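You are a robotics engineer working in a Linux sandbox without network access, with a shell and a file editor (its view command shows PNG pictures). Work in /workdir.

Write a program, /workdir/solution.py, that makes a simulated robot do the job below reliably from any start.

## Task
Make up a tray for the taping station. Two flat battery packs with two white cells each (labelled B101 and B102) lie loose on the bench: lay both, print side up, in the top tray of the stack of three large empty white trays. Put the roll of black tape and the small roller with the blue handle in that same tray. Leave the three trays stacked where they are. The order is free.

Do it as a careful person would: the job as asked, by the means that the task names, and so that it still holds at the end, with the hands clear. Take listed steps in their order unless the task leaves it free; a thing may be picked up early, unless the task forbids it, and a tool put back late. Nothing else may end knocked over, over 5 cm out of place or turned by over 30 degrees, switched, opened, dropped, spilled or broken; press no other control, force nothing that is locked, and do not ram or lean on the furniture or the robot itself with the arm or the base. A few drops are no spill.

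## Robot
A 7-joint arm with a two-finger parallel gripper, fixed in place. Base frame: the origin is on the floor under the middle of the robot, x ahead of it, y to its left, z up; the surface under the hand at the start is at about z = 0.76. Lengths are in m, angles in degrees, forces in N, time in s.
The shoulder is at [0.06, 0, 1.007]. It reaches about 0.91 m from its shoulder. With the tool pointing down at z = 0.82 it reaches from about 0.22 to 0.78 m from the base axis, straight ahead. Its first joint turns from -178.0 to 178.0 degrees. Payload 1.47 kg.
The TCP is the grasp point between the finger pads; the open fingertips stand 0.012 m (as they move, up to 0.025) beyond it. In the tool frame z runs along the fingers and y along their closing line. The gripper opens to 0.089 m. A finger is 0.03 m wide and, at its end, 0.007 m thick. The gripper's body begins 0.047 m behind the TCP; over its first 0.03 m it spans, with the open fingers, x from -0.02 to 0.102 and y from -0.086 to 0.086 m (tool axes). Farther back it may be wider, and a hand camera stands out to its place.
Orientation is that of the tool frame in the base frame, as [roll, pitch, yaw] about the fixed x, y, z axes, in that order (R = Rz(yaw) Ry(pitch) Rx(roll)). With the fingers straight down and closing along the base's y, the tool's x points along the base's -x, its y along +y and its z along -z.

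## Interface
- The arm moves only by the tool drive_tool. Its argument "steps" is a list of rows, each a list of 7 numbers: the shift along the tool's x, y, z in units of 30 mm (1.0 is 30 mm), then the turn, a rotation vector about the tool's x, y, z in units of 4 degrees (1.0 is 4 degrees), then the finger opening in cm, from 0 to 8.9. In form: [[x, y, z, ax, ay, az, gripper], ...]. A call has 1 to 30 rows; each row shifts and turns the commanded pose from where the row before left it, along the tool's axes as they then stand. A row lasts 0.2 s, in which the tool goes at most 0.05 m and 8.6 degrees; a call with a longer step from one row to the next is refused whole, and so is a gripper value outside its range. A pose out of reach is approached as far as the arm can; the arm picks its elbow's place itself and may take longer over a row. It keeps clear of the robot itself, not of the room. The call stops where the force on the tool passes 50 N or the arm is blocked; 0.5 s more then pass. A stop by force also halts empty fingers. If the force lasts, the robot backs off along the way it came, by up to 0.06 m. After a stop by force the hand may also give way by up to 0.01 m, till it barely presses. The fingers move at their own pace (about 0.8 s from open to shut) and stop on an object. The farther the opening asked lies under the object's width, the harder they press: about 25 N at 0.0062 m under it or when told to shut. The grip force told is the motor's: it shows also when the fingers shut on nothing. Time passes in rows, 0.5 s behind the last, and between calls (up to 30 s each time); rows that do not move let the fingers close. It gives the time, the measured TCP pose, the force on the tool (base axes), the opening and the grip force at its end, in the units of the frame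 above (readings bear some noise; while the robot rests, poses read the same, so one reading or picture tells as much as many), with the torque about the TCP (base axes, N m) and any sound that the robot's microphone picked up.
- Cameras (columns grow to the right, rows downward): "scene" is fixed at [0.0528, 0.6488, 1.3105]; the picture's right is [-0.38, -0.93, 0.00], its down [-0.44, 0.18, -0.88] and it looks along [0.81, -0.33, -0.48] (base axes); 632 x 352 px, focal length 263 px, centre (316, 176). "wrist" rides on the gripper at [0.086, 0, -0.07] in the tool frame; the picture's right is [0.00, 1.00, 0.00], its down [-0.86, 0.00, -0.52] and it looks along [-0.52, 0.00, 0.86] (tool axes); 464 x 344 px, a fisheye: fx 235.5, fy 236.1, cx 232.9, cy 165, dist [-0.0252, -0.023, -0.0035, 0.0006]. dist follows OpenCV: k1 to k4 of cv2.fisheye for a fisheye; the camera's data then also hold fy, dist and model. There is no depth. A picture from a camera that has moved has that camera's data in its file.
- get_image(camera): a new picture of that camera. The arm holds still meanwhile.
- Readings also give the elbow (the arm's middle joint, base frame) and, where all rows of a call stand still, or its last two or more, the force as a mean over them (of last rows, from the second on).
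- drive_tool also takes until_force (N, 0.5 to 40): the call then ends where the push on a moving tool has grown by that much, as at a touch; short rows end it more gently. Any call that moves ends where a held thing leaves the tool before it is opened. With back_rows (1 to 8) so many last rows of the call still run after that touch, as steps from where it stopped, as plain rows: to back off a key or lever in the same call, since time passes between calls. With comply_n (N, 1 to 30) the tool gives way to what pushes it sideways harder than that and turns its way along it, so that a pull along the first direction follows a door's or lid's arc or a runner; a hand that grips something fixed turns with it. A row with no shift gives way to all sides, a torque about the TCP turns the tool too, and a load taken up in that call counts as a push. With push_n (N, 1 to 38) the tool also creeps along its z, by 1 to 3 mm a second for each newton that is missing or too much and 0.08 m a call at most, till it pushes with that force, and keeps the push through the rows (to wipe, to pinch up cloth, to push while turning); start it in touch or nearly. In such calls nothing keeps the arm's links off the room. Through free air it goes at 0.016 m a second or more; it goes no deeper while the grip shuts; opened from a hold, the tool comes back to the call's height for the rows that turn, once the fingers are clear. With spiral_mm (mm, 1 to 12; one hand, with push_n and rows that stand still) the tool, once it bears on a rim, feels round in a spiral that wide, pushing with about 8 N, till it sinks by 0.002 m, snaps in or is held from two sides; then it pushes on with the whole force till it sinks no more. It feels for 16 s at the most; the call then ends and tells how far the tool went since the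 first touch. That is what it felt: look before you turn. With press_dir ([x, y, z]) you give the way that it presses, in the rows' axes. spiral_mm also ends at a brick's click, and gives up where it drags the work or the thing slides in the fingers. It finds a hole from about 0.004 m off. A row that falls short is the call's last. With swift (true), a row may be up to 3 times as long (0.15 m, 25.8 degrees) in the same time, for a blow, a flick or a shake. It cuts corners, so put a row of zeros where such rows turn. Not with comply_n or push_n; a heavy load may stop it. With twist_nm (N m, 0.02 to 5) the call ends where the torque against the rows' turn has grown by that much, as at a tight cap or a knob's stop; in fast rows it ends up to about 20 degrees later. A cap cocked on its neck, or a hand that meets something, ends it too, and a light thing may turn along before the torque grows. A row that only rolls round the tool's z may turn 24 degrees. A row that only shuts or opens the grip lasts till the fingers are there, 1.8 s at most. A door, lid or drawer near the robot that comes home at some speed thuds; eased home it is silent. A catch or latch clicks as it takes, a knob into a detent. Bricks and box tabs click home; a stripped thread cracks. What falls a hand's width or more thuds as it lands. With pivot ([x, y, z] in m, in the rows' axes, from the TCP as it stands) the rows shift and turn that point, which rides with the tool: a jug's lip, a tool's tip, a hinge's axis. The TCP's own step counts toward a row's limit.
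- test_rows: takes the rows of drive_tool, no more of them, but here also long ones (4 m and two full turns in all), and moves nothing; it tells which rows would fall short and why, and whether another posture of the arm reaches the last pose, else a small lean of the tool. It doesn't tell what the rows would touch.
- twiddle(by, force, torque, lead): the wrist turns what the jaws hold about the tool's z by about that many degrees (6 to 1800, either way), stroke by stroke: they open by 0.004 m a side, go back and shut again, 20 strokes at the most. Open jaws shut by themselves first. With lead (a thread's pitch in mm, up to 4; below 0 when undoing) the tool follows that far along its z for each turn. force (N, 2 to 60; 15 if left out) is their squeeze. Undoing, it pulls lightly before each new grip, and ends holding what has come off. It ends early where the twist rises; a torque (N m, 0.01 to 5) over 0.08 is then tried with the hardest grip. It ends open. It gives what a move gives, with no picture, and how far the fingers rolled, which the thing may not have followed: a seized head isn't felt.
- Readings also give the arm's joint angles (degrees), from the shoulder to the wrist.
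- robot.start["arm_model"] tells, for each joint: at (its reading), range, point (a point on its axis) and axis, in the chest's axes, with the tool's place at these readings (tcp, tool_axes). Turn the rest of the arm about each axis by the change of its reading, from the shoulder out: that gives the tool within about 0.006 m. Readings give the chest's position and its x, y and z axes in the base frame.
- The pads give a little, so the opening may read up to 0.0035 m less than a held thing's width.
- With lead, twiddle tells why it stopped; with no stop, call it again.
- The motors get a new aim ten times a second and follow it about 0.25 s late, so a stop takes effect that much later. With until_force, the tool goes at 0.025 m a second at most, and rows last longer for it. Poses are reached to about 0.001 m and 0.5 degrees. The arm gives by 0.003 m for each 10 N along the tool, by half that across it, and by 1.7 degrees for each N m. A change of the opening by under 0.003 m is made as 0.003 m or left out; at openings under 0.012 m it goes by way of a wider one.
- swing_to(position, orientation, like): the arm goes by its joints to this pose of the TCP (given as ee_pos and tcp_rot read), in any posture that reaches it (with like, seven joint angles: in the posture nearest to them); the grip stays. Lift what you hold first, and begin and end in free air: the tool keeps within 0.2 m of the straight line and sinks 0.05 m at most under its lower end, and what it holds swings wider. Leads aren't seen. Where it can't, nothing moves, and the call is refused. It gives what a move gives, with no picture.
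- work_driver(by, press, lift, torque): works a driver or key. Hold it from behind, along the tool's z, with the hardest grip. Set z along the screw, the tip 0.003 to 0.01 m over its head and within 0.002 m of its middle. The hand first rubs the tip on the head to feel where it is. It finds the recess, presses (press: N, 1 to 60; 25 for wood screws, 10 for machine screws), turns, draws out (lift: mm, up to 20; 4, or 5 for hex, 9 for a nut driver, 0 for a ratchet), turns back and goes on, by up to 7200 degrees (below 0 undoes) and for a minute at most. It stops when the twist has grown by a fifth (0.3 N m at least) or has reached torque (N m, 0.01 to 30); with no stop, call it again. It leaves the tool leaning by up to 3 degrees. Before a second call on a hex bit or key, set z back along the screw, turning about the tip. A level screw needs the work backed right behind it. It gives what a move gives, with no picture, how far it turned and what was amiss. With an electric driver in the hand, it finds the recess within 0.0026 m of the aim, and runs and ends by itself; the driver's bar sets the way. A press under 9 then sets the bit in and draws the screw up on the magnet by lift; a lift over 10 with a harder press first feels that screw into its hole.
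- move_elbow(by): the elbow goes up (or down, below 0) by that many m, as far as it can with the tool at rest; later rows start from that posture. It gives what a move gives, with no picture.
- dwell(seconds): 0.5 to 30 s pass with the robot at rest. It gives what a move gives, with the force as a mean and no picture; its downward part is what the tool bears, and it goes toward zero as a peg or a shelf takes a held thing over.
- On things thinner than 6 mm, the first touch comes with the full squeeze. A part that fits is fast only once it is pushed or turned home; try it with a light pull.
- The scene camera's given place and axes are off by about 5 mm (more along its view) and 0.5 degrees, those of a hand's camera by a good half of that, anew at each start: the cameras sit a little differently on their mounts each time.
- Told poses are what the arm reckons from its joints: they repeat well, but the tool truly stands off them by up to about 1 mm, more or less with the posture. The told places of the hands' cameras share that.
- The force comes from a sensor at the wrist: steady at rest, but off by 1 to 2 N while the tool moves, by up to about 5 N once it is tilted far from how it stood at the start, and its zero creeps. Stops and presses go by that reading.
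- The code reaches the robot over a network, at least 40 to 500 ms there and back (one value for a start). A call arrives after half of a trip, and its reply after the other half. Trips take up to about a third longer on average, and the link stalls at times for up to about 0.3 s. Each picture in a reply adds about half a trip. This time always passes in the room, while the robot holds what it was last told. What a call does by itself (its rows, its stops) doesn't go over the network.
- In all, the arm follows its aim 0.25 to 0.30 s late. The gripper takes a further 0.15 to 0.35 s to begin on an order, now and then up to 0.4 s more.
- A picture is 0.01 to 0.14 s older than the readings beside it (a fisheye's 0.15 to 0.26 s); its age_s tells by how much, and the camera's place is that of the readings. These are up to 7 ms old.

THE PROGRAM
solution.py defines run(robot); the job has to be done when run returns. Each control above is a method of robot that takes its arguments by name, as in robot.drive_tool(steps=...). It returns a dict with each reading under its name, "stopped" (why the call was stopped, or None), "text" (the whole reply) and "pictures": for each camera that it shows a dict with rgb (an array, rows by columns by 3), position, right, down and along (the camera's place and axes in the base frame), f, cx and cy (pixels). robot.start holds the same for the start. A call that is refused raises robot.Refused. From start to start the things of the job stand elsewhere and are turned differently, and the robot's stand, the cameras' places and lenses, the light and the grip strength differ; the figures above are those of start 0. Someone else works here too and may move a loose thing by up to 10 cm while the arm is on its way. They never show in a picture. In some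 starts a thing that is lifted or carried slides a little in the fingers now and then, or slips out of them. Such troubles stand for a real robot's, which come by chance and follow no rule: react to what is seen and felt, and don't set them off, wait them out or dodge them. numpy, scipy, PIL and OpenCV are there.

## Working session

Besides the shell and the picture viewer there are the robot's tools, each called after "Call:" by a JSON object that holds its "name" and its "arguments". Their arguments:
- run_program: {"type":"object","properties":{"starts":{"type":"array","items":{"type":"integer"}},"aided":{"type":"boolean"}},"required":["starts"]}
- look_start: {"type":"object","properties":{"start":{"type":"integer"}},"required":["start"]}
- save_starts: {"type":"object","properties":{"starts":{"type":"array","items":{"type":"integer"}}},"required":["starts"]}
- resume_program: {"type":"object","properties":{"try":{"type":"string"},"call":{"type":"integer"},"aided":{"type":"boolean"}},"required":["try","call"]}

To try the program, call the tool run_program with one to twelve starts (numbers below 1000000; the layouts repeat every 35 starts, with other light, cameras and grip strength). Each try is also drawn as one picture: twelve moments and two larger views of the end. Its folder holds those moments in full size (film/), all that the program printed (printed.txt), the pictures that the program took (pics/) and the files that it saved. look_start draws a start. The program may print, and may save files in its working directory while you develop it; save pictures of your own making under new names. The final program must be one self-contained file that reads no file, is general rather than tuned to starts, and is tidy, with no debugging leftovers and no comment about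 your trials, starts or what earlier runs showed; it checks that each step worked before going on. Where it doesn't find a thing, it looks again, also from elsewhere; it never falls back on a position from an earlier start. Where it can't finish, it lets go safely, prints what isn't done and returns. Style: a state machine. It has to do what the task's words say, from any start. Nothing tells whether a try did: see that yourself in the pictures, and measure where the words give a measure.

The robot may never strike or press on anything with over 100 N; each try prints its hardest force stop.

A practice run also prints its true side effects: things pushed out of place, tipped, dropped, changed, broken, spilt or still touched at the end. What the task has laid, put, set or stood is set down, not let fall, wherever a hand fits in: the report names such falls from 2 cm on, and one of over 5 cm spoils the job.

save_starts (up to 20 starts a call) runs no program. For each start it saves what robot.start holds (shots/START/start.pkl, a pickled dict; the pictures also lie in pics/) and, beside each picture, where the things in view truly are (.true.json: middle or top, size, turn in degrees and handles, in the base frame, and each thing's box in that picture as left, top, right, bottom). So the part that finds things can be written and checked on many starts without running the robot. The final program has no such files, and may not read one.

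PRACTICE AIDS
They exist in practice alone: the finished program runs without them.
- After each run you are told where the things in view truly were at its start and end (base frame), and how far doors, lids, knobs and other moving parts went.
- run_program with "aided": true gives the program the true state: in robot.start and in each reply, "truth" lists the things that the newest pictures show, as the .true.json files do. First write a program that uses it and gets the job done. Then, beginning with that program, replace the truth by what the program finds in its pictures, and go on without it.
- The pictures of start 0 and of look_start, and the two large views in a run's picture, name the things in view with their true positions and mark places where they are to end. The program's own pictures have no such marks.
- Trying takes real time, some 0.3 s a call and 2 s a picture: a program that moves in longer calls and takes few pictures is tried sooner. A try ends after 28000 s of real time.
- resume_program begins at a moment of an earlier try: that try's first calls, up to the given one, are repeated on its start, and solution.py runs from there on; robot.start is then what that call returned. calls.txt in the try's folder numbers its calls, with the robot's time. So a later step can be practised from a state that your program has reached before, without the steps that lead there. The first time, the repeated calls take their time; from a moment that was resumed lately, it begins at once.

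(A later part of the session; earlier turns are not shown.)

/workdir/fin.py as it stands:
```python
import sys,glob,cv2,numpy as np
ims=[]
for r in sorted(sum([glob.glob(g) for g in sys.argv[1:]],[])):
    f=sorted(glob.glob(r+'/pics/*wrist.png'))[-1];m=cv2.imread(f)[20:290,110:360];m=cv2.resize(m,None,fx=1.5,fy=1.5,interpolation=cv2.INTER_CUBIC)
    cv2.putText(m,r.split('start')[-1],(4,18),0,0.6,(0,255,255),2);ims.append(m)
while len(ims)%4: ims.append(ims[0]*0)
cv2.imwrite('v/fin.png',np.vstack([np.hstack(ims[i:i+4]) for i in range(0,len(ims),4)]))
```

Call:
{"name": "run_program", "arguments": {"starts": [169,204,173,165,193,140,141,142,143,144,149,154]}}

```text
start 169: the program ran to its end; ended at 389 s after 205 calls; force stops 0; side effects: none; picture: runs/046_start169/film.png
truly, at the start (base frame, m): plain battery pack middle [0.049, 0.627, 0.763], turned 143.0 degrees; large tray middle [0.431, 0.368, 0.794], turned -45.0 degrees; plain battery pack middle [0.54, 0.092, 0.763], turned 51.0 degrees; insulating tape middle [0.128, 0.397, 0.769], turned -65.0 degrees; tape roller middle [0.739, 0.045, 0.769], turned 147.0 degrees; laid tape strip middle [0.542, 0.157, 0.766], turned 51.0 degrees; lead of pack b one zero one middle [0.538, 0.189, 0.762], turned to -0.9 degrees (shut 0.0, open 90.0); tape strip middle [0.568, 0.255, 0.761], turned -43.0 degrees; tape strip middle [0.619, 0.207, 0.761], turned -43.0 degrees; tape strip middle [0.581, 0.268, 0.761], turned -43.0 degrees; tape strip middle [0.632, 0.22, 0.761], turned -43.0 degrees; roller wheel middle [0.684, 0.08, 0.772], turned to -0.0 degrees (shut 0.0, open 360.0); tape strip middle [0.593, 0.281, 0.761], turned -43.0 degrees; tape strip middle [0.644, 0.233, 0.761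], turned -43.0 degrees; tape strip middle [0.605, 0.294, 0.761], turned -43.0 degrees; tape strip middle [0.657, 0.246, 0.761], turned -43.0 degrees
truly, at the end (base frame, m): plain battery pack middle [0.378, 0.347, 0.792], turned 135.0 degrees; large tray middle [0.431, 0.368, 0.794], turned -45.0 degrees; plain battery pack middle [0.508, 0.48, 0.792], turned 135.0 degrees; insulating tape middle [0.461, 0.4, 0.798], turned -112.0 degrees; tape roller middle [0.567, 0.364, 0.798], turned -135.0 degrees; laid tape strip middle [0.313, 0.356, 0.795], turned 135.0 degrees; lead of pack b one zero two middle [0.281, 0.356, 0.791], turned to -1.2 degrees (shut 0.0, open 90.0); large battery tray middle [0.431, 0.368, 0.781], turned -45.0 degrees; roller wheel middle [0.521, 0.318, 0.802], turned to -0.3 degrees (shut 0.0, open 360.0); large battery tray middle [0.431, 0.368, 0.768], turned -45.0 degrees; lead of pack b one zero one middle [0.411, 0.489, 0.791], turned to -1.2 degrees (shut 0.0, open 90.0); laid tape strip middle [0.443, 0.489, 0.795], turned 135.0 degrees; tape strip middle [0.568, 0.255, 0.761], turned -43.0 degrees; tape strip middle [0.581, 0.268, 0.761], turned -43.0 degrees; tape strip middle [0.593, 0.281, 0.761], turned -43.0 degrees; tape strip middle [0.605, 0.294, 0.761], turned -43.0 degrees
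truly, parts that move: lead of pack b one zero one turns from 0 (shut) to 90 (open) degrees: -0.9 at the start, -2.7 to -0.9 on the way, -1.2 at the end; roller wheel turns from 0 (shut) to 360 (open) degrees: -0 at the start, -0.3 to 1 on the way, -0.3 at the end; right margin of the tape sheet turns from 0 (shut) to 90 (open) degrees: -0 at the start, -0 to -0 on the way, -0 at the end; probe clamp lever turns from -3 (shut) to 80 (open) degrees: 80 at the start, 80 to 80 on the way, 80 at the end; lead of pack b one zero two turns from 0 (shut) to 90 (open) degrees: -0.9 at the start, -3 to -0.9 on the way, -1.2 at the end; lead of pack b one zero seven turns from 0 (shut) to 90 (open) degrees: -0.4 at the start, -0.4 to -0.4 on the way, -0.4 at the end; left margin of the part-used tape sheet turns from 0 (shut) to 90 (open) degrees: -0 at the start, -0 to -0 on the way, -0 at the end
PICK_UP: the fingers did not get the roll of tape
The tray is made up.

start 204: the program ran to its end; ended at 492 s after 249 calls; force stops 0; side effects: none; picture: runs/046_start204/film.png
truly, at the start (base frame, m): plain battery pack middle [0.049, 0.627, 0.763], turned 143.0 degrees; large tray middle [0.431, 0.368, 0.794], turned -45.0 degrees; plain battery pack middle [0.54, 0.092, 0.763], turned 51.0 degrees; insulating tape middle [0.128, 0.397, 0.769], turned -65.0 degrees; tape roller middle [0.739, 0.045, 0.769], turned 147.0 degrees; laid tape strip middle [0.542, 0.157, 0.766], turned 51.0 degrees; lead of pack b one zero one middle [0.538, 0.189, 0.762], turned to -0.9 degrees (shut 0.0, open 90.0); tape strip middle [0.619, 0.207, 0.761], turned -43.0 degrees; tape strip middle [0.568, 0.255, 0.761], turned -43.0 degrees; roller wheel middle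 [0.684, 0.08, 0.772], turned to -0.0 degrees (shut 0.0, open 360.0); tape strip middle [0.632, 0.22, 0.761], turned -43.0 degrees; tape strip middle [0.581, 0.268, 0.761], turned -43.0 degrees; tape strip middle [0.644, 0.233, 0.761], turned -43.0 degrees; tape strip middle [0.593, 0.281, 0.761], turned -43.0 degrees; tape strip middle [0.657, 0.246, 0.761], turned -43.0 degrees; tape strip middle [0.605, 0.294, 0.761], turned -43.0 degrees
truly, at the end (base frame, m): plain battery pack middle [0.378, 0.349, 0.792], turned 135.0 degrees; large tray middle [0.432, 0.369, 0.794], turned -45.0 degrees; plain battery pack middle [0.51, 0.481, 0.792], turned 135.0 degrees; insulating tape middle [0.464, 0.403, 0.798], turned -100.0 degrees; tape roller middle [0.569, 0.363, 0.798], turned 45.0 degrees; laid tape strip middle [0.313, 0.357, 0.795], turned 135.0 degrees; large battery tray middle [0.431, 0.368, 0.781], turned -45.0 degrees; large battery tray middle [0.431, 0.368, 0.768], turned -45.0 degrees; lead of pack b one zero one middle [0.413, 0.489, 0.791], turned to -0.6 degrees (shut 0.0, open 90.0); laid tape strip middle [0.445, 0.49, 0.795], turned 135.0 degrees; tape strip middle [0.568, 0.255, 0.761], turned -43.0 degrees; tape strip middle [0.581, 0.268, 0.761], turned -43.0 degrees; roller wheel middle [0.615, 0.409, 0.802], turned to 62.8 degrees (shut 0.0, open 360.0); tape strip middle [0.593, 0.281, 0.761], turned -43.0 degrees; tape strip middle [0.605, 0.294, 0.761], turned -43.0 degrees; tape strip middle [0.618, 0.307, 0.761], turned -43.0 degrees
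truly, parts that move: lead of pack b one zero one turns from 0 (shut) to 90 (open) degrees: -0.9 at the start, -2.6 to -0.5 on the way, -0.6 at the end; roller wheel turns from 0 (shut) to 360 (open) degrees: -0 at the start, -0 to 63.5 on the way, 62.8 at the end; right margin of the tape sheet turns from 0 (shut) to 90 (open) degrees: -0 at the start, -0 to -0 on the way, -0 at the end; probe clamp lever turns from -3 (shut) to 80 (open) degrees: 80 at the start, 80 to 80 on the way, 80 at the end; lead of pack b one zero two turns from 0 (shut) to 90 (open) degrees: -0.9 at the start, -2.9 to -0.9 on the way, -1.2 at the end; lead of pack b one zero seven turns from 0 (shut) to 90 (open) degrees: -0.4 at the start, -0.4 to -0.4 on the way, -0.4 at the end; left margin of the part-used tape sheet turns from 0 (shut) to 90 (open) degrees: -0 at the start, -0 to -0 on the way, -0 at the end; belt start button slides from 0 (shut) to 4 (open) mm: -0 at the start, -0 to -0 on the way, -0 at the end
PICK_UP: the fingers came down on something
TAKE_AT_EDGE: the battery pack is no longer where it was seen
The tray is made up.

start 173: the program ran to its end; ended at 638 s after 292 calls; force stops 0; side effects: none; picture: runs/046_start173/film.png
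truly, at the start (base frame, m): plain battery pack middle [0.035, 0.581, 0.763], turned -31.0 degrees; large tray middle [0.431, 0.439, 0.794], turned -45.0 degrees; plain battery pack middle [0.72, -0.01, 0.763], turned -48.0 degrees; insulating tape middle [0.07, 0.73, 0.769], turned -5.0 degrees; tape roller middle [0.612, 0.233, 0.769], turned -45.0 degrees; laid tape strip middle [0.1, 0.589, 0.766], turned -31.0 degrees; lead of pack b one zero two middle [0.131, 0.597, 0.762], turned to -0.9 degrees (shut 0.0, open 90.0); large battery tray middle [0.431, 0.439, 0.781], turned -45.0 degrees; large battery tray middle [0.431, 0.439, 0.768], turned -45.0 degrees
truly, at the end (base frame, m): plain battery pack middle [0.378, 0.415, 0.792], turned 135.0 degrees; large tray middle [0.431, 0.439, 0.794], turned -45.0 degrees; plain battery pack middle [0.51, 0.549, 0.792], turned 135.0 degrees; insulating tape middle [0.48, 0.453, 0.798], turned -52.0 degrees; tape roller middle [0.567, 0.432, 0.798], turned 45.0 degrees; laid tape strip middle [0.313, 0.424, 0.795], turned 135.0 degrees; large battery tray middle [0.431, 0.439, 0.781], turned -45.0 degrees; large battery tray middle [0.431, 0.439, 0.768], turned -45.0 degrees; lead of pack b one zero one middle [0.413, 0.557, 0.791], turned to -1.2 degrees (shut 0.0, open 90.0); laid tape strip middle [0.445, 0.558, 0.795], turned 135.0 degrees; tape strip middle [0.568, 0.326, 0.761], turned -43.0 degrees; tape strip middle [0.581, 0.339, 0.761], turned -43.0 degrees; roller wheel middle [0.613, 0.478, 0.802], turned to 0.2 degrees (shut 0.0, open 360.0); tape strip middle [0.593, 0.352, 0.761], turned -43.0 degrees; tape strip middle [0.605, 0.365, 0.761], turned -43.0 degrees; tape strip middle [0.618, 0.378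, 0.761], turned -43.0 degrees
truly, parts that move: lead of pack b one zero two turns from 0 (shut) to 90 (open) degrees: -0.9 at the start, -3.2 to -0.8 on the way, -1.2 at the end; roller wheel turns from 0 (shut) to 360 (open) degrees: -0 at the start, -0.1 to 5.3 on the way, 0.2 at the end; lead of pack b one zero one turns from 0 (shut) to 90 (open) degrees: -0.9 at the start, -2.8 to 2.4 on the way, -1.2 at the end; right margin of the tape sheet turns from 0 (shut) to 90 (open) degrees: -0 at the start, -0 to -0 on the way, -0 at the end; probe clamp lever turns from -3 (shut) to 80 (open) degrees: 80 at the start, 80 to 80 on the way, 80 at the end; tester start button slides from 0 (shut) to 4 (open) mm: -0 at the start, -0 to -0 on the way, -0 at the end; lead of pack b one zero seven turns from 0 (shut) to 90 (open) degrees: -0.4 at the start, -0.4 to -0.4 on the way, -0.4 at the end; left margin of the part-used tape sheet turns from 0 (shut) to 90 (open) degrees: -0 at the start, -0 to -0 on the way, -0 at the end
BRING_OVER: it slipped out of the fingers
The tray is made up.

start 165: the program ran to its end; ended at 466 s after 248 calls; force stops 0; side effects: none; picture: runs/046_start165/film.png
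truly, at the start (base frame, m): plain battery pack middle [0.402, 0.545, 0.763], turned -55.0 degrees; large tray middle [0.515, 0.105, 0.794], turned -90.0 degrees; plain battery pack middle [0.383, -0.478, 0.763], turned 23.0 degrees; insulating tape middle [0.45, 0.343, 0.769], turned -2.0 degrees; tape roller middle [0.458, -0.302, 0.769], turned 59.0 degrees; large battery tray middle [0.515, 0.105, 0.781], turned -90.0 degrees; large battery tray middle [0.515, 0.105, 0.768], turned -90.0 degrees; laid tape strip middle [0.464, 0.525, 0.766], turned -55.0 degrees; lead of pack b one zero two middle [0.496, 0.519, 0.762], turned to -0.9 degrees (shut 0.0, open 90.0); laptop base middle [0.642, 0.428, 0.788], turned -90.0 degrees; carrier pad middle [0.642, 0.428, 0.771], turned -90.0 degrees; tape strip middle [0.532, -0.072, 0.761], turned -89.0 degrees; tape strip middle [0.55, -0.071, 0.761], turned -89.0 degrees
truly, at the end (base frame, m): plain battery pack middle [0.463, 0.128, 0.792], turned 90.0 degrees; large tray middle [0.515, 0.105, 0.794], turned -90.0 degrees; plain battery pack middle [0.65, 0.128, 0.792], turned 90.0 degrees; insulating tape middle [0.561, 0.076, 0.798], turned -44.0 degrees; tape roller middle [0.606, 0.005, 0.798], turned 1.0 degrees; laid tape strip middle [0.423, 0.18, 0.795], turned 90.0 degrees; large battery tray middle [0.515, 0.105, 0.781], turned -90.0 degrees; large battery tray middle [0.515, 0.105, 0.768], turned -90.0 degrees; lead of pack b one zero one middle [0.588, 0.203, 0.791], turned to -1.2 degrees (shut 0.0, open 90.0); laid tape strip middle [0.611, 0.18, 0.795], turned 90.0 degrees; tape strip middle [0.532, -0.072, 0.761], turned -89.0 degrees; roller wheel middle [0.671, 0.005, 0.801], turned to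 -0.1 degrees (shut 0.0, open 360.0); tape strip middle [0.55, -0.071, 0.761], turned -89.0 degrees; tape strip middle [0.568, -0.071, 0.761], turned -89.0 degrees; tape strip middle [0.586, -0.07, 0.761], turned -89.0 degrees; tape strip middle [0.604, -0.07, 0.761], turned -89.0 degrees
truly, parts that move: lead of pack b one zero two turns from 0 (shut) to 90 (open) degrees: -0.9 at the start, -3.2 to -0.4 on the way, -0.4 at the end; roller wheel turns from 0 (shut) to 360 (open) degrees: 0 at the start, -0.1 to 3.9 on the way, -0.1 at the end; lead of pack b one zero one turns from 0 (shut) to 90 (open) degrees: -0.9 at the start, -2.7 to 2.4 on the way, -1.2 at the end; right margin of the tape sheet turns from 0 (shut) to 90 (open) degrees: -0 at the start, -0 to -0 on the way, -0 at the end; probe clamp lever turns from -3 (shut) to 80 (open) degrees: 80 at the start, 80 to 80 on the way, 80 at the end; tester mode dial turns from 0 (shut) to 90 (open) degrees: 0 at the start, 0 to 0 on the way, 0 at the end; lead of pack b one zero seven turns from 0 (shut) to 90 (open) degrees: -0.4 at the start, -0.4 to -0.4 on the way, -0.4 at the end; left margin of the part-used tape sheet turns from 0 (shut) to 90 (open) degrees: -0 at the start, -0 to -0 on the way, -0 at the end
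BRING_OVER: it slipped out of the fingers
The tray is made up.

start 193: the program ran to its end; ended at 375 s after 204 calls; force stops 0; side effects: none; picture: runs/046_start193/film.png
truly, at the start (base frame, m): plain battery pack middle [0.212, 0.566, 0.763], turned 45.0 degrees; large tray middle [0.573, 0.368, 0.794], turned -45.0 degrees; plain battery pack middle [0.797, -0.104, 0.763], turned 178.0 degrees; insulating tape middle [0.272, 0.422, 0.769], turned -178.0 degrees; tape roller middle [0.863, 0.044, 0.769], turned 147.0 degrees; laid tape strip middle [0.221, 0.63, 0.766], turned 45.0 degrees; lead of pack b one zero two middle [0.22, 0.663, 0.762], turned to -0.9 degrees (shut 0.0, open 90.0); large battery tray middle [0.573, 0.368, 0.781], turned -45.0 degrees; large battery tray middle [0.573, 0.368, 0.768], turned -45.0 degrees; carrier pad middle [0.434, 0.686, 0.771], turned -45.0 degrees; laptop base middle [0.434, 0.686, 0.788], turned -45.0 degrees
truly, at the end (base frame, m): plain battery pack middle [0.517, 0.344, 0.792], turned 135.0 degrees; large tray middle [0.573, 0.368, 0.794], turned -45.0 degrees; plain battery pack middle [0.651, 0.477, 0.792], turned 135.0 degrees; insulating tape middle [0.574, 0.427, 0.798], turned 164.0 degrees; tape roller middle [0.71, 0.361, 0.798], turned -135.0 degrees; laid tape strip middle [0.452, 0.353, 0.795], turned 135.0 degrees; large battery tray middle [0.573, 0.368, 0.781], turned -45.0 degrees; roller wheel middle [0.664, 0.315, 0.802], turned to 188.6 degrees (shut 0.0, open 360.0); large battery tray middle [0.573, 0.368, 0.768], turned -45.0 degrees; lead of pack b one zero one middle [0.554, 0.485, 0.791], turned to -1.2 degrees (shut 0.0, open 90.0); laid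 tape strip middle [0.586, 0.486, 0.795], turned 135.0 degrees; tape strip middle [0.71, 0.255, 0.761], turned -43.0 degrees; tape strip middle [0.722, 0.268, 0.761], turned -43.0 degrees; tape strip middle [0.734, 0.281, 0.761], turned -43.0 degrees; tape strip middle [0.747, 0.294, 0.761], turned -43.0 degrees; tape strip middle [0.759, 0.307, 0.761], turned -43.0 degrees
truly, parts that move: lead of pack b one zero two turns from 0 (shut) to 90 (open) degrees: -0.9 at the start, -3.1 to -0.6 on the way, -0.6 at the end; roller wheel turns from 0 (shut) to 360 (open) degrees: -0 at the start, -0 to 188.6 on the way, 188.6 at the end; lead of pack b one zero one turns from 0 (shut) to 90 (open) degrees: -0.9 at the start, -2.7 to -0.9 on the way, -1.2 at the end; right margin of the tape sheet turns from 0 (shut) to 90 (open) degrees: -0 at the start, -0 to -0 on the way, -0 at the end; probe clamp lever turns from -3 (shut) to 80 (open) degrees: 80 at the start, 80 to 80 on the way, 80 at the end; tester start button slides from 0 (shut) to 4 (open) mm: -0 at the start, -0 to -0 on the way, -0 at the end; lead of pack b one zero seven turns from 0 (shut) to 90 (open) degrees: -0.4 at the start, -0.4 to -0.4 on the way, -0.4 at the end; left margin of the part-used tape sheet turns from 0 (shut) to 90 (open) degrees: -0 at the start, -0 to -0 on the way, -0 at the end
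PICK_UP: the fingers did not get the roller
The tray is made up.

start 140: the program ran to its end; ended at 550 s after 298 calls; force stops 0; side effects: none; picture: runs/046_start140/film.png
truly, at the start (base frame, m): plain battery pack middle [0.548, 0.344, 0.763], turned 2.0 degrees; large tray middle [0.665, -0.095, 0.794], turned -90.0 degrees; plain battery pack middle [0.581, -0.543, 0.763], turned -103.0 degrees; insulating tape middle [0.597, 0.192, 0.769], turned -17.0 degrees; tape roller middle [0.603, -0.391, 0.769], turned -12.0 degrees; laid tape strip middle [0.598, 0.386, 0.766], turned 2.0 degrees
truly, at the end (base frame, m): plain battery pack middle [0.609, -0.071, 0.792], turned 90.0 degrees; large tray middle [0.665, -0.095, 0.794], turned -90.0 degrees; plain battery pack middle [0.799, -0.069, 0.792], turned 90.0 degrees; insulating tape middle [0.71, -0.047, 0.798], turned -41.0 degrees; tape roller middle [0.756, -0.191, 0.798], turned 0.0 degrees; laid tape strip middle [0.57, -0.02, 0.795], turned 90.0 degrees; lead of pack b one zero two middle [0.546, 0.003, 0.791], turned to -1.2 degrees (shut 0.0, open 90.0); large battery tray middle [0.665, -0.095, 0.781], turned -90.0 degrees; large battery tray middle [0.665, -0.095, 0.768], turned -90.0 degrees; lead of pack b one zero one middle [0.736, 0.005, 0.791], turned to -1.2 degrees (shut 0.0, open 90.0); laid tape strip middle [0.759, -0.017, 0.795], turned 90.0 degrees; tape strip middle [0.682, -0.272, 0.761], turned -89.0 degrees; roller wheel middle [0.821, -0.191, 0.802], turned to 119.3 degrees (shut 0.0, open 360.0); tape strip middle [0.7, -0.271, 0.761], turned -89.0 degrees; tape strip middle [0.718, -0.271, 0.761], turned -89.0 degrees; tape strip middle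 [0.736, -0.27, 0.761], turned -89.0 degrees
truly, parts that move: roller wheel turns from 0 (shut) to 360 (open) degrees: -0 at the start, -29.6 to 119.8 on the way, 119.3 at the end; lead of pack b one zero one turns from 0 (shut) to 90 (open) degrees: -0.9 at the start, -2.7 to -0.9 on the way, -1.2 at the end; right margin of the tape sheet turns from 0 (shut) to 90 (open) degrees: -0 at the start, -0 to -0 on the way, -0 at the end; left margin of the tape sheet turns from 0 (shut) to 90 (open) degrees: -0 at the start, -0 to -0 on the way, -0 at the end; probe clamp lever turns from -3 (shut) to 80 (open) degrees: 80 at the start, 80 to 80 on the way, 80 at the end; lead of pack b one zero two turns from 0 (shut) to 90 (open) degrees: -0.9 at the start, -2.9 to -0.9 on the way, -1.2 at the end; lead of pack b one zero seven turns from 0 (shut) to 90 (open) degrees: -0.4 at the start, -0.4 to -0.4 on the way, -0.4 at the end; left margin of the part-used tape sheet turns from 0 (shut) to 90 (open) degrees: -0 at the start, -0 to -0 on the way, -0 at the end
PICK_UP: the fingers did not get the roller
SET_DOWN: it slipped out of the fingers
SET_DOWN: it slipped out of the fingers
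The tray is made up.

start 141: the program ran to its end; ended at 449 s after 220 calls; force stops 0; side effects: none; picture: runs/046_start141/film.png
truly, at the start (base frame, m): plain battery pack middle [0.638, 0.33, 0.763], turned -49.0 degrees; large tray middle [0.765, -0.095, 0.794], turned -90.0 degrees; plain battery pack middle [0.58, -0.538, 0.763], turned 54.0 degrees; insulating tape middle [0.545, 0.121, 0.769], turned 127.0 degrees; tape roller middle [0.643, -0.343, 0.769], turned 164.0 degrees; roller wheel middle [0.58, -0.325, 0.772], turned to 0.0 degrees (shut 0.0, open 360.0); laid tape strip middle [0.578, -0.473, 0.766], turned 54.0 degrees
truly, at the end (base frame, m): plain battery pack middle [0.711, -0.07, 0.792], turned 90.0 degrees; large tray middle [0.765, -0.095, 0.794], turned -90.0 degrees; plain battery pack middle [0.898, -0.073, 0.792], turned 90.0 degrees; insulating tape middle [0.809, -0.051, 0.798], turned 112.0 degrees; tape roller middle [0.854, -0.194, 0.798], turned -180.0 degrees; laid tape strip middle [0.671, -0.018, 0.795], turned 90.0 degrees; lead of pack b one zero two middle [0.648, 0.004, 0.791], turned to -1.2 degrees (shut 0.0, open 90.0); large battery tray middle [0.765, -0.095, 0.781], turned -90.0 degrees; roller wheel middle [0.789, -0.195, 0.802], turned to -1.8 degrees (shut 0.0, open 360.0); large battery tray middle [0.765, -0.095, 0.768], turned -90.0 degrees; lead of pack b one zero one middle [0.836, 0.001, 0.791], turned to -1.2 degrees (shut 0.0, open 90.0); laid tape strip middle [0.859, -0.021, 0.795], turned 90.0 degrees; tape strip middle [0.782, -0.272, 0.761], turned -89.0 degrees; tape strip middle [0.8, -0.271, 0.761], turned -89.0 degrees; tape strip middle [0.818, -0.271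, 0.761], turned -89.0 degrees; tape strip middle [0.836, -0.27, 0.761], turned -89.0 degrees
truly, parts that move: roller wheel turns from 0 (shut) to 360 (open) degrees: 0 at the start, -2.1 to 0.9 on the way, -1.8 at the end; lead of pack b one zero one turns from 0 (shut) to 90 (open) degrees: -0.9 at the start, -1.7 to -0.9 on the way, -1.2 at the end; left margin of the tape sheet turns from 0 (shut) to 90 (open) degrees: -0 at the start, -0 to -0 on the way, -0 at the end; right margin of the tape sheet turns from 0 (shut) to 90 (open) degrees: -0 at the start, -0 to -0 on the way, -0 at the end; probe clamp lever turns from -3 (shut) to 80 (open) degrees: 80 at the start, 80 to 80 on the way, 80 at the end; emergency stop knob slides from 0 (shut) to 8 (open) mm: 0 at the start, 0 to 0 on the way, 0 at the end; ioniser rotor turns from 0 (shut) to 360 (open) degrees: 0 at the start, 0 to 0 on the way, 0 at the end; lead of pack b one zero two turns from 0 (shut) to 90 (open) degrees: -0.9 at the start, -3.2 to -0.9 on the way, -1.2 at the end
The tray is made up.

start 142: the program ran to its end; ended at 397 s after 187 calls; force stops 0; side effects: none; picture: runs/046_start142/film.png
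truly, at the start (base frame, m): plain battery pack middle [0.543, 0.39, 0.763], turned 81.0 degrees; large tray middle [0.715, -0.045, 0.794], turned -90.0 degrees; plain battery pack middle [0.589, -0.505, 0.763], turned -147.0 degrees; insulating tape middle [0.671, 0.318, 0.769], turned -68.0 degrees; tape roller middle [0.529, -0.303, 0.769], turned 118.0 degrees; roller wheel middle [0.499, -0.245, 0.772], turned to -0.0 degrees (shut 0.0, open 360.0); tape strip middle [0.732, -0.222, 0.761], turned -89.0 degrees; tape strip middle [0.734, -0.292, 0.761], turned -89.0 degrees; tape strip middle [0.75, -0.221, 0.761], turned -89.0 degrees; tape strip middle [0.752, -0.292, 0.761], turned -89.0 degrees; tape strip middle [0.768, -0.221, 0.761], turned -89.0 degrees; tape strip middle [0.77, -0.291, 0.761], turned -89.0 degrees; laid tape strip middle [0.566, -0.566, 0.766], turned -147.0 degrees; large battery tray middle [0.715, -0.045, 0.781], turned -90.0 degrees; large battery tray middle [0.715, -0.045, 0.768], turned -90.0 degrees; tape strip middle [0.786, -0.22, 0.761], turned -89.0 degrees
truly, at the end (base frame, m): plain battery pack middle [0.663, -0.024, 0.792], turned 90.0 degrees; large tray middle [0.715, -0.045, 0.794], turned -90.0 degrees; plain battery pack middle [0.849, -0.022, 0.792], turned 90.0 degrees; insulating tape middle [0.76, -0.003, 0.798], turned -95.0 degrees; tape roller middle [0.807, -0.145, 0.798], turned -180.0 degrees; laid tape strip middle [0.623, 0.028, 0.795], turned 90.0 degrees; large battery tray middle [0.715, -0.045, 0.781], turned -90.0 degrees; roller wheel middle [0.742, -0.145, 0.802], turned to 1.4 degrees (shut 0.0, open 360.0); large battery tray middle [0.715, -0.045, 0.768], turned -90.0 degrees;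 lead of pack b one zero one middle [0.786, 0.052, 0.791], turned to -1.2 degrees (shut 0.0, open 90.0); laid tape strip middle [0.809, 0.03, 0.795], turned 90.0 degrees; tape strip middle [0.732, -0.222, 0.761], turned -89.0 degrees; tape strip middle [0.75, -0.221, 0.761], turned -89.0 degrees; tape strip middle [0.768, -0.221, 0.761], turned -89.0 degrees; tape strip middle [0.786, -0.22, 0.761], turned -89.0 degrees; tape strip middle [0.804, -0.22, 0.761], turned -89.0 degrees
truly, parts that move: roller wheel turns from 0 (shut) to 360 (open) degrees: -0 at the start, -0 to 1.4 on the way, 1.4 at the end; lead of pack b one zero one turns from 0 (shut) to 90 (open) degrees: -0.9 at the start, -2.6 to -0.9 on the way, -1.2 at the end; right margin of the tape sheet turns from 0 (shut) to 90 (open) degrees: -0 at the start, -0 to -0 on the way, -0 at the end; left margin of the tape sheet turns from 0 (shut) to 90 (open) degrees: -0 at the start, -0 to -0 on the way, -0 at the end; probe clamp lever turns from -3 (shut) to 80 (open) degrees: 80 at the start, 80 to 80 on the way, 80 at the end; emergency stop knob slides from 0 (shut) to 8 (open) mm: 0 at the start, 0 to 0 on the way, 0 at the end; lead of pack b one zero two turns from 0 (shut) to 90 (open) degrees: -0.9 at the start, -3.1 to -0.9 on the way, -1.2 at the end; lead of pack b one zero seven turns from 0 (shut) to 90 (open) degrees: -0.4 at the start, -0.4 to -0.4 on the way, -0.4 at the end
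The tray is made up.

start 143: the program ran to its end; ended at 395 s after 196 calls; force stops 0; side effects: none; picture: runs/046_start143/film.png
truly, at the start (base frame, m): plain battery pack middle [0.531, 0.371, 0.763], turned -170.0 degrees; large tray middle [0.715, -0.045, 0.794], turned -90.0 degrees; plain battery pack middle [0.579, -0.549, 0.763], turned 11.0 degrees; insulating tape middle [0.586, 0.196, 0.769], turned 167.0 degrees; tape roller middle [0.632, -0.39, 0.769], turned -90.0 degrees; lead of pack b one zero two middle [0.469, 0.296, 0.762], turned to -0.9 degrees (shut 0.0, open 90.0); laid tape strip middle [0.487, 0.323, 0.766], turned -170.0 degrees
truly, at the end (base frame, m): plain battery pack middle [0.662, -0.024, 0.792], turned 90.0 degrees; large tray middle [0.715, -0.045, 0.794], turned -90.0 degrees; plain battery pack middle [0.846, -0.023, 0.792], turned 90.0 degrees; insulating tape middle [0.759, -0.002, 0.798], turned 147.0 degrees; tape roller middle [0.804, -0.145, 0.798], turned 0.0 degrees; laid tape strip middle [0.622, 0.028, 0.795], turned 90.0 degrees; large battery tray middle [0.715, -0.045, 0.781], turned -90.0 degrees; large battery tray middle [0.715, -0.045, 0.768], turned -90.0 degrees; lead of pack b one zero one middle [0.784, 0.051, 0.791], turned to -1.2 degrees (shut 0.0, open 90.0); laid tape strip middle [0.807, 0.029, 0.795], turned 90.0 degrees; tape strip middle [0.732, -0.222, 0.761], turned -89.0 degrees; roller wheel middle [0.869, -0.145, 0.802], turned to 0.6 degrees (shut 0.0, open 360.0); tape strip middle [0.75, -0.221, 0.761], turned -89.0 degrees; tape strip middle [0.768, -0.221, 0.761], turned -89.0 degrees; tape strip middle [0.786, -0.22, 0.761], turned -89.0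 degrees; tape strip middle [0.804, -0.22, 0.761], turned -89.0 degrees
truly, parts that move: lead of pack b one zero two turns from 0 (shut) to 90 (open) degrees: -0.9 at the start, -2.7 to -0.9 on the way, -1.2 at the end; roller wheel turns from 0 (shut) to 360 (open) degrees: -0.3 at the start, -0.8 to 0.6 on the way, 0.6 at the end; right margin of the tape sheet turns from 0 (shut) to 90 (open) degrees: -0 at the start, -0 to -0 on the way, -0 at the end; lead of pack b one zero one turns from 0 (shut) to 90 (open) degrees: -1.2 at the start, -2.6 to -1 on the way, -1.2 at the end; probe clamp lever turns from -3 (shut) to 80 (open) degrees: 80 at the start, 80 to 80 on the way, 80 at the end; tester start button slides from 0 (shut) to 4 (open) mm: -0 at the start, -0 to -0 on the way, -0 at the end; lead of pack b one zero seven turns from 0 (shut) to 90 (open) degrees: -0.4 at the start, -0.4 to -0.4 on the way, -0.4 at the end; left margin of the part-used tape sheet turns from 0 (shut) to 90 (open) degrees: -0 at the start, -0 to -0 on the way, -0 at the end
The tray is made up.

start 144: the program ran to its end; ended at 911 s after 414 calls; force stops 0; side effects: none; picture: runs/046_start144/film.png
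truly, at the start (base frame, m): plain battery pack middle [0.478, 0.371, 0.763], turned -167.0 degrees; large tray middle [0.665, -0.095, 0.794], turned -90.0 degrees; plain battery pack middle [0.563, -0.599, 0.763], turned 178.0 degrees; insulating tape middle [0.536, 0.127, 0.769], turned -69.0 degrees; tape roller middle [0.628, -0.338, 0.769], turned -89.0 degrees
truly, at the end (base frame, m): plain battery pack middle [0.609, -0.072, 0.792], turned 90.0 degrees; large tray middle [0.665, -0.095, 0.794], turned -90.0 degrees; plain battery pack middle [0.794, -0.071, 0.792], turned 90.0 degrees; insulating tape middle [0.707, -0.048, 0.798], turned -95.0 degrees; tape roller middle [0.753, -0.194, 0.798], turned 0.0 degrees; laid tape strip middle [0.569, -0.02, 0.795], turned 90.0 degrees; lead of pack b one zero two middle [0.546, 0.002, 0.791], turned to -1.2 degrees (shut 0.0, open 90.0); large battery tray middle [0.665, -0.095, 0.781], turned -90.0 degrees; large battery tray middle [0.665, -0.095, 0.768], turned -90.0 degrees; lead of pack b one zero one middle [0.732, 0.003, 0.791], turned to -1.2 degrees (shut 0.0, open 90.0); laid tape strip middle [0.755, -0.019, 0.795], turned 90.0 degrees; tape strip middle [0.682, -0.272, 0.761], turned -89.0 degrees; roller wheel middle [0.818, -0.194, 0.802], turned to -2.2 degrees (shut 0.0, open 360.0); tape strip middle [0.7, -0.271, 0.761], turned -89.0 degrees; tape strip middle [0.718, -0.271, 0.761], turned -89.0 degrees; tape strip middle [0.736, -0.27, 0.761], turned -89.0 degrees
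truly, parts that move: roller wheel turns from 0 (shut) to 360 (open) degrees: -0 at the start, -2.2 to 1.4 on the way, -2.2 at the end; right margin of the tape sheet turns from 0 (shut) to 90 (open) degrees: -0 at the start, -0 to -0 on the way, -0 at the end; lead of pack b one zero one turns from 0 (shut) to 90 (open) degrees: -0.9 at the start, -2.7 to 2.4 on the way, -1.2 at the end; probe clamp lever turns from -3 (shut) to 80 (open) degrees: 80 at the start, 80 to 80 on the way, 80 at the end; tester start button slides from 0 (shut) to 4 (open) mm: -0 at the start, -0 to -0 on the way, -0 at the end; lead of pack b one zero two turns from 0 (shut) to 90 (open) degrees: -0.9 at the start, -3.2 to 2.4 on the way, -1.2 at the end; lead of pack b one zero seven turns from 0 (shut) to 90 (open) degrees: -0.4 at the start, -0.4 to -0.4 on the way, -0.4 at the end; left margin of the part-used tape sheet turns from 0 (shut) to 90 (open) degrees: -0 at the start, -0 to -0 on the way, -0 at the end
BRING_OVER: it slipped out of the fingers
PICK_UP: the fingers did not get the roll of tape
SET_DOWN: it slipped out of the fingers
BRING_OVER: it slipped out of the fingers
LAY_DOWN: it slipped out of the fingers
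The tray is made up.

start 149: the program ran to its end; ended at 527 s after 242 calls; force stops 0; side effects: none; picture: runs/046_start149/film.png
truly, at the start (base frame, m): plain battery pack middle [0.212, 0.608, 0.763], turned 68.0 degrees; large tray middle [0.608, 0.403, 0.794], turned -45.0 degrees; plain battery pack middle [0.894, -0.036, 0.763], turned -55.0 degrees; insulating tape middle [0.302, 0.448, 0.769], turned 56.0 degrees; tape roller middle [0.701, 0.193, 0.769], turned -134.0 degrees; laid tape strip middle [0.195, 0.671, 0.766], turned 68.0 degrees; large battery tray middle [0.608, 0.403, 0.781], turned -45.0 degrees; large battery tray middle [0.608, 0.403, 0.768], turned -45.0 degrees; lead of pack b one zero two middle [0.182, 0.7, 0.762], turned to -0.9 degrees (shut 0.0, open 90.0); carrier pad middle [0.469, 0.721, 0.771], turned -45.0 degrees; laptop base middle [0.469, 0.721, 0.788], turned -45.0 degrees
truly, at the end (base frame, m): plain battery pack middle [0.554, 0.384, 0.792], turned 135.0 degrees; large tray middle [0.608, 0.404, 0.794], turned -45.0 degrees; plain battery pack middle [0.686, 0.515, 0.792], turned 135.0 degrees; insulating tape middle [0.608, 0.466, 0.798], turned 39.0 degrees; tape roller middle [0.741, 0.397, 0.798], turned -134.0 degrees; laid tape strip middle [0.489, 0.393, 0.795], turned 135.0 degrees; lead of pack b one zero two middle [0.457, 0.392, 0.791], turned to -1.2 degrees (shut 0.0, open 90.0); large battery tray middle [0.608, 0.403, 0.781], turned -45.0 degrees; roller wheel middle [0.695, 0.35, 0.802], turned to 4.4 degrees (shut 0.0, open 360.0); large battery tray middle [0.608, 0.403, 0.768], turned -45.0 degrees; lead of pack b one zero one middle [0.59, 0.523, 0.791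], turned to -1.2 degrees (shut 0.0, open 90.0); laid tape strip middle [0.622, 0.524, 0.795], turned 135.0 degrees; tape strip middle [0.745, 0.291, 0.761], turned -43.0 degrees; tape strip middle [0.757, 0.304, 0.761], turned -43.0 degrees; tape strip middle [0.77, 0.317, 0.761], turned -43.0 degrees; tape strip middle [0.782, 0.33, 0.761], turned -43.0 degrees
truly, parts that move: lead of pack b one zero two turns from 0 (shut) to 90 (open) degrees: -0.9 at the start, -2.7 to -0.9 on the way, -1.2 at the end; roller wheel turns from 0 (shut) to 360 (open) degrees: 0 at the start, -0.2 to 4.4 on the way, 4.4 at the end; lead of pack b one zero one turns from 0 (shut) to 90 (open) degrees: -0.9 at the start, -3 to -0.8 on the way, -1.2 at the end; left margin of the tape sheet turns from 0 (shut) to 90 (open) degrees: -0 at the start, -0 to -0 on the way, -0 at the end; probe clamp lever turns from -3 (shut) to 80 (open) degrees: 80 at the start, 80 to 80 on the way, 80 at the end; right margin of the tape sheet turns from 0 (shut) to 90 (open) degrees: -0 at the start, -0 to -0 on the way, -0 at the end; lead of pack b one zero seven turns from 0 (shut) to 90 (open) degrees: -0.4 at the start, -0.4 to -0.4 on the way, -0.4 at the end; left margin of the part-used tape sheet turns from 0 (shut) to 90 (open) degrees: -0 at the start, -0 to -0 on the way, -0 at the end
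The tray is made up.

start 154: the program ran to its end; ended at 458 s after 242 calls; force stops 0; side effects: none; picture: runs/046_start154/film.png
truly, at the start (base frame, m): plain battery pack middle [0.206, 0.655, 0.763], turned 65.0 degrees; large tray middle [0.643, 0.439, 0.794], turned -45.0 degrees; plain battery pack middle [0.874, -0.058, 0.763], turned 56.0 degrees; insulating tape middle [0.379, 0.588, 0.769], turned -172.0 degrees; tape roller middle [0.837, 0.132, 0.769], turned 130.0 degrees; large battery tray middle [0.643, 0.439, 0.781], turned -45.0 degrees; large battery tray middle [0.643, 0.439, 0.768], turned -45.0 degrees
truly, at the end (base frame, m): plain battery pack middle [0.589, 0.416, 0.792], turned 135.0 degrees; large tray middle [0.643, 0.439, 0.794], turned -45.0 degrees; plain battery pack middle [0.72, 0.548, 0.792], turned 135.0 degrees; insulating tape middle [0.643, 0.5, 0.798], turned 171.0 degrees; tape roller middle [0.649, 0.301, 0.798], turned -137.0 degrees; laid tape strip middle [0.524, 0.425, 0.795], turned 135.0 degrees; roller wheel middle [0.601, 0.257, 0.802], turned to -260.0 degrees (shut 0.0, open 360.0); lead of pack b one zero two middle [0.492, 0.424, 0.791], turned to -1.2 degrees (shut 0.0, open 90.0); large battery tray middle [0.643, 0.439, 0.781], turned -45.0 degrees; large battery tray middle [0.643, 0.439, 0.768], turned -45.0 degrees; lead of pack b one zero one middle [0.623, 0.557, 0.791], turned to -1.2 degrees (shut 0.0, open 90.0); laid tape strip middle [0.655, 0.557, 0.795], turned 135.0 degrees; tape strip middle [0.78, 0.326, 0.761], turned -43.0 degrees; tape strip middle [0.793, 0.339, 0.761], turned -43.0 degrees; tape strip middle [0.805, 0.352, 0.761], turned -43.0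 degrees; tape strip middle [0.817, 0.365, 0.761], turned -43.0 degrees
truly, parts that move: roller wheel turns from 0 (shut) to 360 (open) degrees: -0 at the start, -260.1 to -0 on the way, -260 at the end; right margin of the tape sheet turns from 0 (shut) to 90 (open) degrees: -0 at the start, -0 to -0 on the way, -0 at the end; lead of pack b one zero one turns from 0 (shut) to 90 (open) degrees: -0.9 at the start, -1.5 to -0.9 on the way, -1.2 at the end; left margin of the tape sheet turns from 0 (shut) to 90 (open) degrees: -0 at the start, -0 to -0 on the way, -0 at the end; probe clamp lever turns from -3 (shut) to 80 (open) degrees: 80 at the start, 80 to 80 on the way, 80 at the end; lead of pack b one zero two turns from 0 (shut) to 90 (open) degrees: -0.9 at the start, -3.2 to -0.9 on the way, -1.2 at the end; lead of pack b one zero seven turns from 0 (shut) to 90 (open) degrees: -0.4 at the start, -0.4 to -0.4 on the way, -0.4 at the end; left margin of the part-used tape sheet turns from 0 (shut) to 90 (open) degrees: -0 at the start, -0 to -0 on the way, -0 at the end
PICK_UP: the fingers came down on something
The tray is made up.
```

```bash
cd /workdir && cp solution.py sol_v3.bak && python3 fin.py 'runs/046_*'
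```

```text
(no output)
```

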